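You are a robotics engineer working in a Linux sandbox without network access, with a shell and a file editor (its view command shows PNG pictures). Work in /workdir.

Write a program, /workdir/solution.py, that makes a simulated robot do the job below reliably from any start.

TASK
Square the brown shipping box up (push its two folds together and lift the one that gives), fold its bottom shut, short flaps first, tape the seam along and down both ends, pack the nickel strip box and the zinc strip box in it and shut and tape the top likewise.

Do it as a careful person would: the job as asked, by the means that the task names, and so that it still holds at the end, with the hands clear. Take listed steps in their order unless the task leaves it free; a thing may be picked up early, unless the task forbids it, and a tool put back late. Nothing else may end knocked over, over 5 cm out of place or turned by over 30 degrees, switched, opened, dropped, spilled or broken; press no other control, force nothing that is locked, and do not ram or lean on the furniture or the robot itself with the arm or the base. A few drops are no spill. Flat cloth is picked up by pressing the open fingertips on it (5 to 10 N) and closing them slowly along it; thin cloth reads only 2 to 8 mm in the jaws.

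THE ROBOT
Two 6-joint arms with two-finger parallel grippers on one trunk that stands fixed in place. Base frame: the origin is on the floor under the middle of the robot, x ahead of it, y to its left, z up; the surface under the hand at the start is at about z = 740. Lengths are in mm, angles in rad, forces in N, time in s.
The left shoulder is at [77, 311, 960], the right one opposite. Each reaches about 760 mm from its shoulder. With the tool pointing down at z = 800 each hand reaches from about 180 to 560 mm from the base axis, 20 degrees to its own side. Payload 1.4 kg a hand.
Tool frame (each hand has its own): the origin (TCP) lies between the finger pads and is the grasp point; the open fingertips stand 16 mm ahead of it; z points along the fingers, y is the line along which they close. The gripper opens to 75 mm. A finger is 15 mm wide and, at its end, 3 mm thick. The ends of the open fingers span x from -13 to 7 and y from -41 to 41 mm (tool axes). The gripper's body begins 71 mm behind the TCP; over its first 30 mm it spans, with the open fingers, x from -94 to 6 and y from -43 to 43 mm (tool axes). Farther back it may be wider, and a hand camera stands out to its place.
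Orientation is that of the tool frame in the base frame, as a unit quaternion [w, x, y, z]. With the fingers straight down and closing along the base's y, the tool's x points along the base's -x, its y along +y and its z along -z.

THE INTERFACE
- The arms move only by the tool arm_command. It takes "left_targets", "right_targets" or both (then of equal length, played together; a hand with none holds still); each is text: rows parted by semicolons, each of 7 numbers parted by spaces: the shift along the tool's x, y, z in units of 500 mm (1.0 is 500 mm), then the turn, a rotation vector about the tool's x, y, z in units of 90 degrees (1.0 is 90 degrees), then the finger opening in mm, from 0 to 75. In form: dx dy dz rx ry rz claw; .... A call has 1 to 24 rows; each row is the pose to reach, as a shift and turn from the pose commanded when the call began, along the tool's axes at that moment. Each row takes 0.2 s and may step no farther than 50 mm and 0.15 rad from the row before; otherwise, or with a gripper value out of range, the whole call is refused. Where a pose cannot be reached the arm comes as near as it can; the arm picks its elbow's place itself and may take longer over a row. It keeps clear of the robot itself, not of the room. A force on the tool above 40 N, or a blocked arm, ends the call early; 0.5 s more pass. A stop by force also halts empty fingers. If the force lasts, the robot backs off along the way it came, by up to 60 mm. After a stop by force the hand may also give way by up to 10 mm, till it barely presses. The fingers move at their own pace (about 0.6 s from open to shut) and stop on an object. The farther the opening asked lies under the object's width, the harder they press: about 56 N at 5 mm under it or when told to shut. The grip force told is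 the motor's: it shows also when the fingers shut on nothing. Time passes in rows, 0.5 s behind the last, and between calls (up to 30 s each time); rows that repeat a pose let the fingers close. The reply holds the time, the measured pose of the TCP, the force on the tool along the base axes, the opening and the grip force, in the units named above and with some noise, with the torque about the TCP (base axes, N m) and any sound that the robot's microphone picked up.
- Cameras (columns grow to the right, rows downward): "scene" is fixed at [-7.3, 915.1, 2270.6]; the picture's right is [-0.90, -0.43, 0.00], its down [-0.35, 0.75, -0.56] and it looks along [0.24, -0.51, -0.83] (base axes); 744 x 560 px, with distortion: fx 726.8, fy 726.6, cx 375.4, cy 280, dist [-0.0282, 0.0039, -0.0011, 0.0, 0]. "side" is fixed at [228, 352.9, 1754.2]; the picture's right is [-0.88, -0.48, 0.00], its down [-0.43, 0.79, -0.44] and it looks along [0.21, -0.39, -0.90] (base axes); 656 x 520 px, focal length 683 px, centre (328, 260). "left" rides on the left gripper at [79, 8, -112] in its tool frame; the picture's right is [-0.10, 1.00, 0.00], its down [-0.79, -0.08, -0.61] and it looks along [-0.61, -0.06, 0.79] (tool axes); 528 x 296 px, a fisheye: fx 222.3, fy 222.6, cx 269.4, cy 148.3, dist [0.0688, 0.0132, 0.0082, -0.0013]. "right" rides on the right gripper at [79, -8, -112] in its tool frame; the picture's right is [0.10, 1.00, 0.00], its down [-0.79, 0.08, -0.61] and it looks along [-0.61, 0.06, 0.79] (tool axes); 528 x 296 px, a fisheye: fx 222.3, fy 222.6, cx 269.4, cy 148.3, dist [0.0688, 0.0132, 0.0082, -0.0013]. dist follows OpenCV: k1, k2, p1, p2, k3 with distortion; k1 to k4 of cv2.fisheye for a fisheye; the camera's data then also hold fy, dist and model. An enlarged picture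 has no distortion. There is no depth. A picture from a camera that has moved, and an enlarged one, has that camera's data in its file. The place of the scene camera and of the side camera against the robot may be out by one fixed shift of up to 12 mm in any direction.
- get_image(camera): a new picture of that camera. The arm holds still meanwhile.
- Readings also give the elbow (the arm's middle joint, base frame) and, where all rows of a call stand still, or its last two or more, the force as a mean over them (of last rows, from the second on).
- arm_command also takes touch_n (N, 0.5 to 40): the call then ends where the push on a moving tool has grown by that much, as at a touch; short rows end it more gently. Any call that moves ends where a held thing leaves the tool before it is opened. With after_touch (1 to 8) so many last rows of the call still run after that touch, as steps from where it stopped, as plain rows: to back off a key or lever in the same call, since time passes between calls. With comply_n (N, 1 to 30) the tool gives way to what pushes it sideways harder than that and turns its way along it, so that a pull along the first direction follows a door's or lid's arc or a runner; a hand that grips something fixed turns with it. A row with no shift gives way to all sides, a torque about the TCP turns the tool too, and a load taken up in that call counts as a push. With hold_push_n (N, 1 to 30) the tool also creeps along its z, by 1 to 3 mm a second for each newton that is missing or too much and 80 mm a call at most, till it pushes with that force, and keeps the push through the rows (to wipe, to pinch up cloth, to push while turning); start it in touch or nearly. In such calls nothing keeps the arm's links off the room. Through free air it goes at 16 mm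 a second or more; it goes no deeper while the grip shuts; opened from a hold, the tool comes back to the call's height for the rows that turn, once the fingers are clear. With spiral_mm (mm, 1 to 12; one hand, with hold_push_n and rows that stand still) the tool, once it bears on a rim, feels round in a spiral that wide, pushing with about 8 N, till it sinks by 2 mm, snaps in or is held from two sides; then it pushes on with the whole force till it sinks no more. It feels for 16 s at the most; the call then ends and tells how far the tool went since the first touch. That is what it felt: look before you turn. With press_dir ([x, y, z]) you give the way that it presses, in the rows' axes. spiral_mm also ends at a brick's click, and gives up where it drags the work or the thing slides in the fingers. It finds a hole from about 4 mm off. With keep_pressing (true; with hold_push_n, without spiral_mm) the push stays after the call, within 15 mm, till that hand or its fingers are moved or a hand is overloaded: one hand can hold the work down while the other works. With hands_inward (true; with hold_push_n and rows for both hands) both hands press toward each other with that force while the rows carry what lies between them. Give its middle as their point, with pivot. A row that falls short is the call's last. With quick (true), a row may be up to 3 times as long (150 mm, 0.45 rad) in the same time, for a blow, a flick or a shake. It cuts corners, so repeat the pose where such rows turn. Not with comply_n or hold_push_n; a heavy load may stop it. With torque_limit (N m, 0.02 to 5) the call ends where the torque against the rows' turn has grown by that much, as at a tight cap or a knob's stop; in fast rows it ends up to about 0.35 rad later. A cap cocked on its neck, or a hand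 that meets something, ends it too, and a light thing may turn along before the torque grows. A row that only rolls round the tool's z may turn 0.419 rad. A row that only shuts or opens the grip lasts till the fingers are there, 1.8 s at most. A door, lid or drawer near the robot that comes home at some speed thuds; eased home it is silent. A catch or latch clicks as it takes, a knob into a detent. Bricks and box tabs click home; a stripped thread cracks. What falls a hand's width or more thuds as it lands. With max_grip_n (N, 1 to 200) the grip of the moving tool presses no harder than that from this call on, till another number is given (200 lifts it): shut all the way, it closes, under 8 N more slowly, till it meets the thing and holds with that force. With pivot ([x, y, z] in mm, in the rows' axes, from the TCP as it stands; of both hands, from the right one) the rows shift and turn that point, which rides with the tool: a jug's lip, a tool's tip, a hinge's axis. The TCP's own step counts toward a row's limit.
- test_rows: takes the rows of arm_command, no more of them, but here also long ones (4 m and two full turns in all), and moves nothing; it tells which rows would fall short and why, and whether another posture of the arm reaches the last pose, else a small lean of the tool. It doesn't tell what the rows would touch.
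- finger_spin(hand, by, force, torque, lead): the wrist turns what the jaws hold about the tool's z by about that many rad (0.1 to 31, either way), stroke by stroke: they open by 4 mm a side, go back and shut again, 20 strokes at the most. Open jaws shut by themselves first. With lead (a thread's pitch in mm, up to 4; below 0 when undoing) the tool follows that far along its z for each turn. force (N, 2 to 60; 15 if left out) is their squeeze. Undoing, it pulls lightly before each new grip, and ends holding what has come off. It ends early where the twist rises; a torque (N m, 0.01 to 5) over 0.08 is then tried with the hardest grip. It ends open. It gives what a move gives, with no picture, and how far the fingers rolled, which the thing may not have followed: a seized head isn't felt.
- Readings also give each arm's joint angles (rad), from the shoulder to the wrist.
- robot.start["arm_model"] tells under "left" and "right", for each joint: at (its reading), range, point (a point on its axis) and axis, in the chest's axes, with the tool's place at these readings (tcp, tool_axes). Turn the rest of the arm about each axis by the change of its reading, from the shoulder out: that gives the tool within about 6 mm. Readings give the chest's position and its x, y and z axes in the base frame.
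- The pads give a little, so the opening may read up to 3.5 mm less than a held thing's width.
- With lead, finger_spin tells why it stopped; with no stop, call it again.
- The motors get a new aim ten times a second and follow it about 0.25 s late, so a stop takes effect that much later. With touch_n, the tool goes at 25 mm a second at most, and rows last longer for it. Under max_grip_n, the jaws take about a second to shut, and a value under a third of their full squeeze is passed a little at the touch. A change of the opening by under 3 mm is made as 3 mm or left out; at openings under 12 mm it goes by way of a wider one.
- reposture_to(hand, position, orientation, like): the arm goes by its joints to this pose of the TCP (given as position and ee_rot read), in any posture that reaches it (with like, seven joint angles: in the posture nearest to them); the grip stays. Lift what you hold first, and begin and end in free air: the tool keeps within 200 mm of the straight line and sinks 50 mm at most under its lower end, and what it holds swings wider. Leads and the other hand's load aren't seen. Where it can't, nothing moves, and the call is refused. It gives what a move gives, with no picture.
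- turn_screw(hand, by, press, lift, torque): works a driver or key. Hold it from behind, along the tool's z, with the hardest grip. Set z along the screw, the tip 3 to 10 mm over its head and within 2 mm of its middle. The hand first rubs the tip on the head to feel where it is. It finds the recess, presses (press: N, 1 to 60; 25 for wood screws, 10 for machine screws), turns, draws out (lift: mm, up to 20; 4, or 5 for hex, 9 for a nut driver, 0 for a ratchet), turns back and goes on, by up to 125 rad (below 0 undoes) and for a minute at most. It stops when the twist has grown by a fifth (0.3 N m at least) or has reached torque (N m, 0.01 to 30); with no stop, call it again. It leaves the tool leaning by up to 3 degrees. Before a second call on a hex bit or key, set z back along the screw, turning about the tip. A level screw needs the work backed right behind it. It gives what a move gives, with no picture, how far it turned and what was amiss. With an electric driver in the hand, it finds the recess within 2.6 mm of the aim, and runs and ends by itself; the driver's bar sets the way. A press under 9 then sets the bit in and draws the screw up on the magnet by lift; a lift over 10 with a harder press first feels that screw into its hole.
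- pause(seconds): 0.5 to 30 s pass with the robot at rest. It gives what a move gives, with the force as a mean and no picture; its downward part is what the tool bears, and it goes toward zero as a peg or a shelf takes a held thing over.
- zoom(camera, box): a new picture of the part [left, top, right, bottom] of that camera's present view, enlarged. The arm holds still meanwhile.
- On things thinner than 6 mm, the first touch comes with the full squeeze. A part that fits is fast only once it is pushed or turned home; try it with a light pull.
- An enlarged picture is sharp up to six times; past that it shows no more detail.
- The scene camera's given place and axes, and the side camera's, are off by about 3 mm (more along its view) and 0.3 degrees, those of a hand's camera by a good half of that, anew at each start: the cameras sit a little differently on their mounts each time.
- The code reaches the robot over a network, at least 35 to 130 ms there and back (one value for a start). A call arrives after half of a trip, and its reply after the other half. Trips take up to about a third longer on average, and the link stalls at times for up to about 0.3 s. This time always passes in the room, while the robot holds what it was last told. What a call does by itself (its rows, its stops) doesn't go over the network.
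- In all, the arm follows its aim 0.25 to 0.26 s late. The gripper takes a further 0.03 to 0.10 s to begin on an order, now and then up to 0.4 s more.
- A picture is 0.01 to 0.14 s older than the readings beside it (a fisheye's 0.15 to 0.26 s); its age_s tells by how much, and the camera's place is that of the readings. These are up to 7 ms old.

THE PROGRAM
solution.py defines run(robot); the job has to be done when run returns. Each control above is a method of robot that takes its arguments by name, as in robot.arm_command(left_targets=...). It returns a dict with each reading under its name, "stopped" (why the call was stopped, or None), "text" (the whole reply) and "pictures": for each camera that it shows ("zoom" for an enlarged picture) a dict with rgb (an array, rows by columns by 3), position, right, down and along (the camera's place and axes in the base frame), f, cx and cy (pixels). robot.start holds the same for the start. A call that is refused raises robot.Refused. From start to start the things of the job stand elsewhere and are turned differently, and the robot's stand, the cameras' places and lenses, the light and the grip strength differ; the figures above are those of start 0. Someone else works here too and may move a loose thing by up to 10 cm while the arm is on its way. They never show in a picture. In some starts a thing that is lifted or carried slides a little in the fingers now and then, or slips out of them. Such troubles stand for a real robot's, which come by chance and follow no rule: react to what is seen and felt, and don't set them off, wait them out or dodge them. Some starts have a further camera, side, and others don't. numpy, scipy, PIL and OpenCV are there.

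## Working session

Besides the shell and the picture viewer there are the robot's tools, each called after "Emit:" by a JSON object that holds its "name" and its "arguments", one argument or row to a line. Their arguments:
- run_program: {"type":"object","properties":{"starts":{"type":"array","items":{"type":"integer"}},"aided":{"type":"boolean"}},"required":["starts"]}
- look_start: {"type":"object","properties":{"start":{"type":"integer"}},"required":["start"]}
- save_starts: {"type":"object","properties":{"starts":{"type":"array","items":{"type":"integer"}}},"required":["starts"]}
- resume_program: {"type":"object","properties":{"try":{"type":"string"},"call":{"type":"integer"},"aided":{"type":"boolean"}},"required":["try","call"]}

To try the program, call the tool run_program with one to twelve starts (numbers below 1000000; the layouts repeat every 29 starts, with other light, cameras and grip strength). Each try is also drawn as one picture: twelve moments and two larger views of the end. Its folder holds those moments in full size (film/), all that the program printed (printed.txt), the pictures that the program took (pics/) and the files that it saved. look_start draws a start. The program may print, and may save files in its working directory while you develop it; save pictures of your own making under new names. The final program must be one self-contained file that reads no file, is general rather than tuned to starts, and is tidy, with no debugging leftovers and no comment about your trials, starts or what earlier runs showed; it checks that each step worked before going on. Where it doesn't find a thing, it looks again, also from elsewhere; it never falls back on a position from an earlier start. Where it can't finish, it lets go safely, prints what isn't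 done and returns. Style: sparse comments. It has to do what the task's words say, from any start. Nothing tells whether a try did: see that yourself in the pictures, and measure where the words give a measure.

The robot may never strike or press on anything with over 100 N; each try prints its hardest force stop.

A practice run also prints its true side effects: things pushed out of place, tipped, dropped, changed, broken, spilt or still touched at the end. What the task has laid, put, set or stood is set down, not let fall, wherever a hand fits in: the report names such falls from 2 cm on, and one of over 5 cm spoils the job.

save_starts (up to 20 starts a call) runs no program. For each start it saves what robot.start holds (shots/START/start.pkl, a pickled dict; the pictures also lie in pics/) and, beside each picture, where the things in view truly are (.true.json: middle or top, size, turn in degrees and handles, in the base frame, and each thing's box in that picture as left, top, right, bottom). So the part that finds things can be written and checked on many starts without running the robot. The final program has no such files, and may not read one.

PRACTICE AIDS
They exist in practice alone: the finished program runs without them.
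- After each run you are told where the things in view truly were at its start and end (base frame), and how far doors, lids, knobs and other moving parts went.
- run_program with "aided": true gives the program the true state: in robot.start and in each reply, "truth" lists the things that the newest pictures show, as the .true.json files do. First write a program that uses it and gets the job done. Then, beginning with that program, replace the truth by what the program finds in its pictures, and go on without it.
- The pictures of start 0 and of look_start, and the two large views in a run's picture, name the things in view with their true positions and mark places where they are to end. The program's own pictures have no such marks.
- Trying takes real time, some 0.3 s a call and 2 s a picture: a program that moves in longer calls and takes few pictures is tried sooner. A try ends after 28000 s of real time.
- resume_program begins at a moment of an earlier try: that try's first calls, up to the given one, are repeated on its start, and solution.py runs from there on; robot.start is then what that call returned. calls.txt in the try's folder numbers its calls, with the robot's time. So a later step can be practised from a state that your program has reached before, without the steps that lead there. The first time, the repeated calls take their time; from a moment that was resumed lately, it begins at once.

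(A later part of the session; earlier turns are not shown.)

View /workdir/view/b.png

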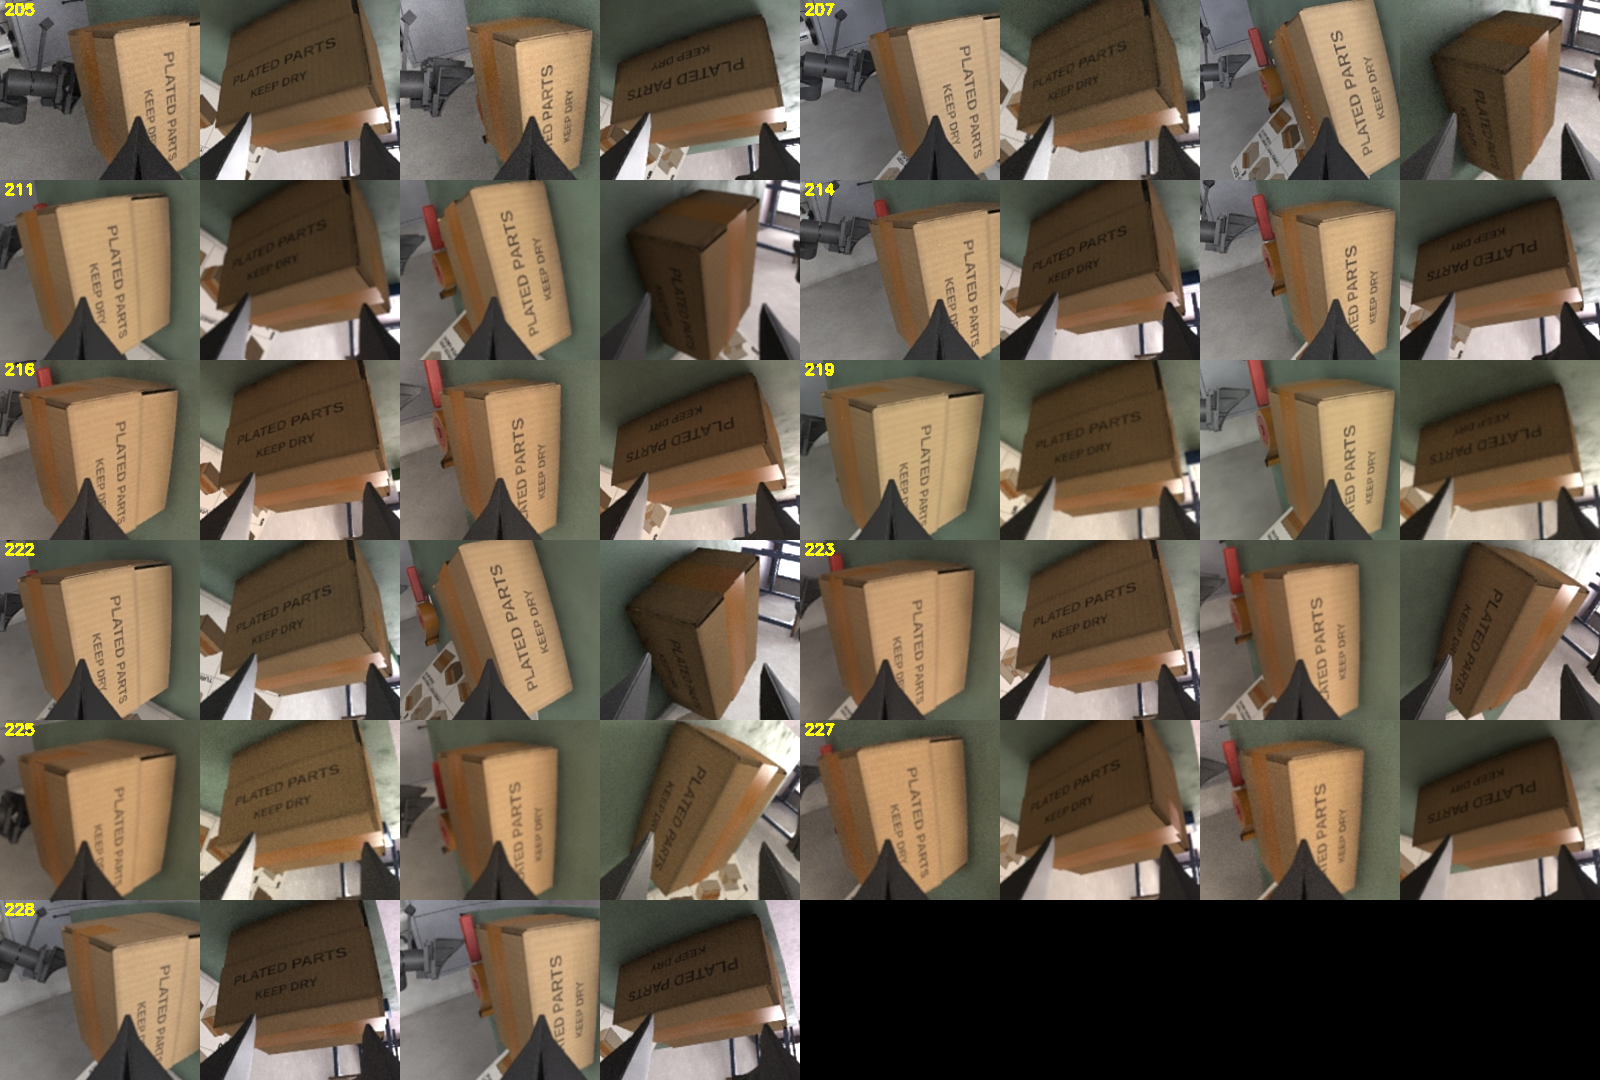

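```bash
cd /workdir && wc -l src/*.py && cat src/i_tape.py
```

```text
  118 src/a_geo.py
  322 src/b_arm.py
  226 src/c_see.py
   85 src/d_things.py
  218 src/e_look.py
  162 src/f_moves.py
   90 src/g_plan.py
  222 src/h_hand.py
  141 src/i_tape.py
  448 src/j_job.py
 2032 total
# ---------------------------------------------------------------- taping

PRESS, HOLD = 7.5, 13  # on the gun's roller, and on the flaps beside it


class Taper:
    """One pass of the gun: up the far wall, along the seam and down the near wall."""

    def __init__(self, job):
        self.job, self.height = job, RIM[job.up]
        self.offset, self.side, self.touching = np.zeros(3), 0, False

    def roller(self):
        arm = self.job.right
        return to_local(self.job.places["box"], arm.point(roller_in(arm.grip)), self.height) - self.offset

    def at(self, way, out=0, press=0, **options):
        return taping(self.job.right.grip, way, out, **options).but(force=press * track(way)[1])

    def on_box(self, goal):
        def freedom(goal):
            q, slack = self.job.right.solve(goal)
            return min(3.5 * slack, self.job.right.fold(q), 28)

        turned = [goal.but(self.offset + self.side * Y, R=goal.R @ Ry(-angle)) for angle in np.arange(0, 7, 0.25)]
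        return max(framed(self.job.places["box"], turned, self.height), key=freedom)

    def go(self, *goals, **options):
        """Moves the gun, while the left fingertip holds the box against its push."""
        left, right = self.job.both
        goals = [self.on_box(goal) for goal in goals]
        self.job.move({right: goals, left: [left.goal.but(force=-goal.force * (0.6, 0.6, 0) - HOLD * Z) for goal in goals]}, **options)

    def look(self, closely=True):
        """Follows the gun in the jaws, the box on the table and the hand's place over the box."""
        job, arm = self.job, self.job.right
        job.watch_grip(closely)
        job.watch_box()
        x, wrist = job.places["box"], arm.point(vec(-44, 0, -150))
        box = placed(box_shape(job.up, x), np.eye(3), -wrist)
        fit = Fit(lambda d: placed(box, rot(rad(d[3:])), wrist + d[:3]), np.zeros(6), (6, 6, 6, 1.5, 1.5, 1.5),
                  [job.look_near(arm)], "card", reaches=(16, 12, 8, 6, 4, 3, 3), spacing=5)
        if fit.score > 0.7 and fit.matched > 35:
            self.offset = Rz(-x[2]) @ (fit.x[:3] + cross(rad(fit.x[3:]), arm.point(roller_in(arm.grip)) - wrist))
            self.offset[1] *= 0.9 if job.up == "bottom" else 0.35  # the low box shows few edges
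        job.sight = fit.score, fit.matched, self.offset
        job.offset = self.offset

    def land(self, way):
        """Brings the roller over a place on its track, against the pull of the tape, and presses it on."""
        def step(out, press, direction):
            self.go(self.at(way, out).but(force=press * normal + pull * direction), step=10)
            return way - way_of(self.roller())

        self.look()
        _, normal, tangent = track(way)
        pull, self.touching = 0, True
        for i in range(6):
            short = step(8, 0, tangent - 0.4 * normal)
            pull = np.clip(pull + 0.07 * short, -1, 4)
            self.side -= 0.6 * np.clip(self.roller()[1], -12, 12)
            self.job.log("  hover", short, pull, self.side, self.roller())
            if i and short < 5:
                break
        for press in (2, 4.5, PRESS):
            pull = np.clip(pull + 0.07 * np.clip(step(0, press, tangent), -10, 10), -1, 4)
        self.job.log("land", way, self.roller(), self.side, pull, self.job.probe(self.height), self.job.sounds[-8:])

    def roll(self, stop):
        """Rolls on in short steps, pressing and steering; tells whether tape was heard to come off the roll."""
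        job, arm = self.job, self.job.right
        on, normal, tangent = track(stop)
        pull, steer, rips = 0.8, 0, job.sounds.count("rip")
        for i in range(100):
            if i % 6 == 5 or abs(self.roller()[1]) > 8:
                self.look(closely=False)
            self.offset = self.offset + 0.6 * normal * ((self.roller() - on) @ normal)
            p = self.roller()
            way = stop + (p - on) @ tangent
            if abs(self.offset @ normal) > 27 or abs(p[1]) > 20:
                raise Trouble("the roller has left the seam")
            if way >= stop or pull > 3 and way > CORNER + 22:
                job.log("rolled", i, job.sounds.count("rip") - rips, way, job.probe(self.height))
                self.go(self.at(way, 2), hold=0)
                return job.sounds.count("rip") > rips
            self.side, steer = np.clip(self.side - 0.2 * p[1], -10, 10), 0.7 * steer + 0.3 * np.clip(0.7 * p[1], -4, 4)
            here, ahead = (self.at(w, steer=steer).but(force=PRESS * normal + pull * tangent) for w in (way, way + 4))
            arm.goal = self.on_box(here)
            arm.q = arm.solve(arm.goal)[0]
            self.go(ahead, hold=0)
            moved = (self.roller() - p) @ tangent
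            pull = np.clip(pull + np.clip((4 - moved) * (0.1 if moved < 4 else 0.2), -2, 0.4), -0.5, 5)
            job.trace(i, way, p[1], job.sounds.count("rip"), pull, self.height, True)
        raise Trouble("the roller does not move on")

    def cut(self, way, slope=40):
        """Tips the gun onto its blade; tells whether the tape was heard to part."""
        self.job.sounds = ""
        for slope in np.arange(slope, slope + 30, 4):
            self.go(self.at(way, 0, 4, slope=slope))
            if "snap" in self.job.sounds:
                self.job.log("cut", slope)
                return True
        return False

    def run(self):
        """Tells whether the tape went all the way in one piece."""
        job, at, go = self.job, self.at, self.go
        job.travel(job.right, self.on_box(at(-CORNER, 25).but(40 * Z)), hold=2)
        self.look()
        go(at(-CORNER, 15), at(FIRST, 11), step=12, hold=2)
        job.sounds = ""
        self.land(FIRST)
        if not self.roll(-CORNER - 16) and "rip" not in job.sounds:
            raise Trouble("the tape does not stick to the box")
        job.sounds = ""
        go(*(at(way, 15) for way in (-CORNER, -112, -99, -86)), step=10, hold=2)
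        self.land(-86)
        aside = [holding(-70, -9, 0), holding(-70, 0, 25), holding(-50, 50, 25), holding(0, 50, 15), holding(0, 50, 0, HOLD)]
        job.move({job.left: framed(job.places["box"], aside, self.height)}, step=15)
        if not self.roll(82):
            raise Trouble("no tape comes off the roll")
        go(*(at(way, 9) for way in (90, 99, 112, CORNER, CORNER + 15)), step=10, hold=2)
        self.offset[1] *= 0.3
        self.land(CORNER + 15)
        whole = "snap" not in job.sounds
        whole &= self.roll(LAST)
        self.cut(LAST)
        self.touching = False
        go(at(LAST, 12, slope=52), at(CORNER, 15, slope=55), at(CORNER, 0, slope=55).but(70 * Z), step=12)
        return whole

    def give_up(self):
        """Takes the gun off the box from where it is."""
        arm = self.job.right
        if holds(arm, "gun") and self.touching:
            normal = Rz(self.job.places["box"][2]) @ track(way_of(self.roller()))[1]
            arm.resync()
            self.job.move({arm: [arm.goal.but(-15 * normal), arm.goal.but(-15 * normal + 70 * Z)]}, step=12)
```

```bash
cd /workdir && cat src/h_hand.py && cat tools/sol.sh tools/final.py tools/mk.sh
```

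```text
# ---------------------------------------------------------------- handling loose things

GAPS = {"gun": (15, 28), "nickel": (32, 63), "zinc": (32, 63), "box": (0.5, 8)}
MASSES = {"gun": vec(0.5, 31.5, 4.5, 29), "nickel": vec(0.15, 0, 0, 18), "zinc": vec(0.15, 0, 0, 18)}  # kg, and where


def holds(arm, name):
    return GAPS[name][0] < arm.gap < GAPS[name][1]


class Handler(Planner):
    gun_home = None

    def attempt(self, step, *arguments, arms=None):
        """Does a step, backing off and beginning it anew when it goes wrong."""
        for _ in range(2):
            try:
                return step(*arguments)
            except Trouble as trouble:
                self.log("retry", trouble)
                self.recover(*(arms or ()))
        return step(*arguments)

    def recover(self, *arms):
        """Takes the hands off the work and puts back what they hold."""
        for arm in arms or self.both[::-1]:
            if arm.load and not holds(arm, arm.load):
                self.note(arm.load, np.r_[arm.point()[:2], self.places[arm.load][2]])
                arm.unload()
            arm.resync()
            if arm.load:
                self.move({arm: arm.goal.but(30 * Z)}, step=15)
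                self.put_down(arm, self.places[arm.load])
                continue
            if arm.goal.gap == 0 and arm.gap > 1:
                self.grip(arm, min(arm.gap + 25, 75))
            if arm.goal.p[2] < 960:
                self.move({arm: arm.goal.but(50 * Z - 35 * arm.goal.R[:, 2])}, step=15)

    def let_go(self):
        for arm in self.both[::-1]:
            with suppress(Trouble, self.robot.Refused):
                try:
                    self.recover(arm)
                except Trouble:
                    arm.unload()
                    self.grip(arm, 75)
                    self.recover(arm)
                self.park(arm)

    def check_grip(self, arm, name):
        if not holds(arm, name):
            raise Trouble("the %s is not in the %s hand" % (name, arm.name))

    def approach(self, arm, name, x, grip, *others):
        """Goes to a grip by way of a last look; returns where the thing lies."""
        self.travel(arm, framed(x, grip.but(-70 * grip.R[:, 2])), hold=2)
        fit = self.fit_loose(name, [self.look(who) for who in (arm, *others)], x)
        if not fit.good or norm(fit.x[:2] - x[:2]) > 12:
            raise Trouble("the %s has been moved" % name)
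        self.move({arm: framed(fit.x, grip.but(-35 * grip.R[:, 2]))}, step=15, hold=2)
        self.log("above", name, arm.lag())
        self.firm_up(arm)
        self.move({arm: framed(fit.x, grip).but(force=arm.goal.force)}, step=15, hold=2)
        self.log("at", name, arm.lag())
        self.grip(arm, 0)
        self.check_grip(arm, name)
        self.places[name] = fit.x
        return fit.x

    def lift(self, arm, name, grip, height):
        arm.load, arm.grip, arm.mass, arm.held = name, grip, MASSES[name][0], in_hand(LOOSE[name][1], grip)
        arm.mass_at = grip.R.T @ (MASSES[name][1:] - grip.p)
        del self.obstacles[name]
        self.move({arm: arm.goal.but(height * Z)}, step=15, hold=2)
        self.check_grip(arm, name)

    def set_down(self, arm, goal, gap=75):
        self.move({arm: goal.but(20 * Z, gap=0)}, step=12, hold=2)
        self.firm_up(arm)
        down = goal.but(-5 * Z, gap=0, force=arm.goal.force)
        try:
            self.move({arm: down}, step=4, hold=2)
        except Trouble:  # the touch itself may stop the arm
            self.move({arm: down}, step=2, hold=2)
        if arm.load == "gun" and arm.lag()[2] > 14:  # its head has drooped in the jaws
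            self.move({arm: arm.goal.but(force=arm.goal.force - 7 * Z)}, hold=3)
            self.move({arm: arm.goal.but(force=arm.goal.force + 7 * Z)})
        self.log("down", arm.lag(), arm.goal.force)
        self.check_grip(arm, arm.load)
        if arm.lag()[2] > (35 if arm.load == "gun" else 22):
            raise Trouble("the %s does not go down" % arm.load)
        arm.unload()
        self.move({arm: arm.goal.but()})
        self.grip(arm, gap)

    def put_down(self, arm, x):
        name, goal = arm.load, framed(x, arm.grip)
        if name != "gun" or arm.goal.tcp[2] > TABLE + 100:
            self.travel(arm, goal.but((110 if name == "gun" else 55) * Z, gap=0))
        self.set_down(arm, goal)
        self.note(name, x)
        self.move({arm: arm.goal.but(-70 * goal.R[:, 2], force=0 * Z)}, step=15)

    def strip_margins(self, name, x, grip):
        goals = framed(x, [grip.but(-back * grip.R[:, 2]) for back in (0, 35, 70)])
        return np.r_[self.margins(self.left, goals, ("arm", "table", name, "box")[:3 + (self.up == "side")]) + 15,
                     self.margins(self.left, goals, {"arm", *self.obstacles} - {"shelf"})[len(goals):] * 2 - 10]

    def best_turn(self, name, x, *grip):
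        return max((self.strip_margins(name, x, on_strip(turn, *grip)).min(), turn) for turn in (0, 180))

    def within_reach(self, name):
        return self.best_turn(name, self.places[name], 0, OFF_CENTRE)[0] > 22

    def take_strip(self, name, x, grips):
        """Picks a strip box up by the best of some grips, each a pitch, a place along it and a roll with a margin of its own."""
        def margins(option):
            turn, grip = option
            return [self.strip_margins(name, x, on_strip(turn, *grip)), 40 - np.abs(grip) @ (0.5, 0.2, 0.8), grips[grip]]

        turn, grip = best_of(product((0, 180), grips), margins)
        self.log("take", name, turn, grip, margins((turn, grip))[0].min(), grips[grip])
        self.approach(self.left, name, x, on_strip(turn, *grip))
        self.lift(self.left, name, on_strip(turn, *grip[:2]), 50)
        return grip[:2]

    def stow(self, name, area):
        """Moves a strip box out of an area, if possible to where the left hand can take it from straight above."""
        def room(spot):
            blocks = on_table(STRIP, spot)
            clear = distance(corners(blocks), area).min()
            return [min(clear + 15, 3 * clear), self.room(blocks, ("arm", "box", "shelf", name)) - 15, self.support(spot, (50, 26)) + 20]

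        def margins(spot):
            return [*room(spot), max(self.best_turn(name, spot, pitch)[0] for pitch in (0, 12, -12)),
                    max(self.best_turn(name, spot, 0, OFF_CENTRE)[0], 5)]

        x = self.find_loose(name)
        spots = [vec(*spot) for spot in product(range(210, 600, 25), np.arange(self.bounds[1, 1] - 40, -60, -25), (0, 90))]
        spot = best_of(sorted(spots, key=lambda spot: -worst(room(spot)))[:60], margins)
        self.log("stow", name, spot, margins(spot), margins(x))
        if worst(margins(spot)) > worst(margins(x)) + 3:
            placing = {grip: self.best_turn(name, spot, *grip) for grip in product((0, 10, -10, 20, -18, 30), (0, -25, 25))}
            grip = self.take_strip(name, x, {(*grip, roll): placing[grip][0] for grip in placing for roll in (0, 10, -10, 18, -18)})
            self.left.grip = on_strip(placing[grip][1], *grip)
            self.put_down(self.left, spot)

    def clear_table(self):
        area = self.work_area()
        for name in sorted(STRIPS, key=lambda name: -self.places[name][1]):
            if distance(corners(on_table(STRIP, self.places[name])), area).min() < 8 or not self.within_reach(name):
                self.attempt(self.stow, name, area)
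                self.park(self.left)

    def grasp_gun(self, x, lean, height):
        arm, grip = self.right, on_handle(lean)
        x = self.approach(arm, "gun", x, grip, "scene")
        self.gun_home = x if self.gun_home is None else self.gun_home
        self.grasp, self.slide = grip, np.zeros(6)
        seen = self.see_gun()
        self.slide = seen * (abs(seen[4]) < 3)
        self.seated = self.slide * (abs(seen[2]) < 10)  # so little is the camera's own error
        self.lift(arm, "gun", grip, height)

    def shift_gun(self, x, place):
        self.grasp_gun(x, best_of(range(0, 31, 2), lambda lean: [lean * 2 + 15, *(self.gun_margins(p, lean) for p in (x, place))]), 20)
        self.put_down(self.right, place)

    def take_gun(self, lean):
        """Takes the gun by its handle, after laying it farther out if the hand has no room to lean."""
        def margins(place):
            return [self.gun_margins(place, lean), self.room(on_table(GUN, place), ("gun", "shelf")) + 10,
                    self.support(place, (60, 50)) + 20, 55 - norm(place - x) / 8]

        x = self.find_loose("gun")
        if self.gun_margins(x, lean).min() < 28:
            self.shift_gun(x, best_of([x + (dx, dy, 0) for dx in range(-100, 181, 20) for dy in (-40, 0, 40)], margins))
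            x = self.find_loose("gun")
        self.grasp_gun(x, lean, 120)

    def return_gun(self):
        for _ in range(3):
            x = self.find_loose("gun")
            if norm(x[:2] - self.gun_home[:2]) < 30 and abs(wrap(x[2] - self.gun_home[2])) < 15:
                return
            self.shift_gun(x, self.gun_home)
        raise Trouble("the gun is not back in its place")

    def see_gun(self, closely=False):
        """How the gun sits in the jaws, as the hand's camera shows it."""
        def fit(turn, *reaches):
            start = self.slide + (0, 0, -0.8 * turn, 0, turn, 0)
            return Fit(lambda x: carried(GUN_NEAR, slid(self.grasp, x), *self.right.pose()), start * (abs(turn) > 6), (4, 2, 4, 0.5, 3, 1.2),
                       [view], "gun", reaches=(*reaches, 4, 3, 2), spacing=2, start=start)

        view = self.look_near(self.right, [self.right])
        fits = [fit(0)]
        if fits[0].score < 0.8 or closely:
            fits += [fit(turn, 12, 8, 6) for turn in (0, 4, -4, 9, 17, 25)]
        best = max(fits, key=lambda f: f.score + 0.06 * (f is fits[0]) - (f.matched > 200))
        self.seen = best.score, best.x
        if best.score > (0.76 if best.x[4] < 13 else 0.48) and best.matched > 50:
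            return best.x
        butt = carried(GUN_BUTT, slid(self.grasp, self.slide), *self.right.pose())
        red = sample(view.depth("red"), view.project(corners(butt))[None])
        if (red < 0).sum() > 2 * (red > 0).sum():
            raise Trouble("the gun has turned in the jaws")
        return self.slide

    def watch_grip(self, closely=False):
        """Allows for the gun's slide in the jaws."""
        arm = self.right
        self.check_grip(arm, "gun")
        self.slide = self.see_gun(closely)
        now = slid(self.grasp, self.slide - self.seated)
        if norm(self.grasp.R @ (roller_in(now) - roller_in(arm.grip)) / (10, 10, 8)) > 1:
            arm.grip = now
        if abs(self.slide[4] - self.seated[4]) > 10:
            raise Trouble("the gun has turned in the jaws")


#!/bin/bash
# writes the dev stub: args of go()
cd /workdir; tools/mk.sh; printf 'import sys;sys.path.insert(0,"/workdir/dev")\nfrom dbg import *\ndef run(robot):\n    go(robot,%s)\n' "$1" > solution.py
"""src/*.py without the logging -> solution.py"""
import glob,re,ast
text=''.join(open(f).read() for f in sorted(glob.glob('/workdir/src/*.py')))
text=text.replace('''
    def log(self, *a):
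        pass

    probe = trace = log
''','')
drop=re.compile(r'\s*((self\.|job\.|self\.job\.)(log|trace)\(|job\.sight =|job\.offset =|self\.seen =)')
text='\n'.join(l for l in text.split('\n') if not drop.match(l))
text=text.replace('for i in range(90):','for _ in range(90):')
text=text.replace('except Trouble as trouble:','except Trouble:')
text=re.sub(r'\n*\n(# -{20,})',r'\n\n\n\1',text).rstrip()+'\n'
tree=ast.parse(text)
assert not re.search(r'\.(log|trace|probe|seen|sight)\b',text.replace('np.log',''))
for f in ast.walk(tree):
    if isinstance(f,ast.FunctionDef):
        st={n.id for n in ast.walk(f) if isinstance(n,ast.Name) and isinstance(n.ctx,ast.Store)}|{a.arg for a in f.args.args}
        ld={n.id for n in ast.walk(f) if isinstance(n,ast.Name) and isinstance(n.ctx,ast.Load)}
        if st-ld-{'_','self'}: print('unused in',f.name,st-ld-{'_','self'})
for name in {n.name for n in ast.walk(tree) if isinstance(n,(ast.FunctionDef,ast.ClassDef))}|{t.id for n in tree.body if isinstance(n,ast.Assign) for t in ast.walk(n) if isinstance(t,ast.Name)}|{n.attr for n in ast.walk(tree) if isinstance(n,ast.Attribute) and isinstance(n.ctx,ast.Store)}:
    if len(re.findall(r'\b%s\b'%name,text))<2 and not name.startswith('__'): print('once only',name)
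open('/workdir/solution.py','w').write(text)
print(len(text.split('\n')),'lines, longest',max(map(len,text.split('\n'))))
#!/bin/bash
cd /workdir; cat src/*.py > dev/prog.py
```

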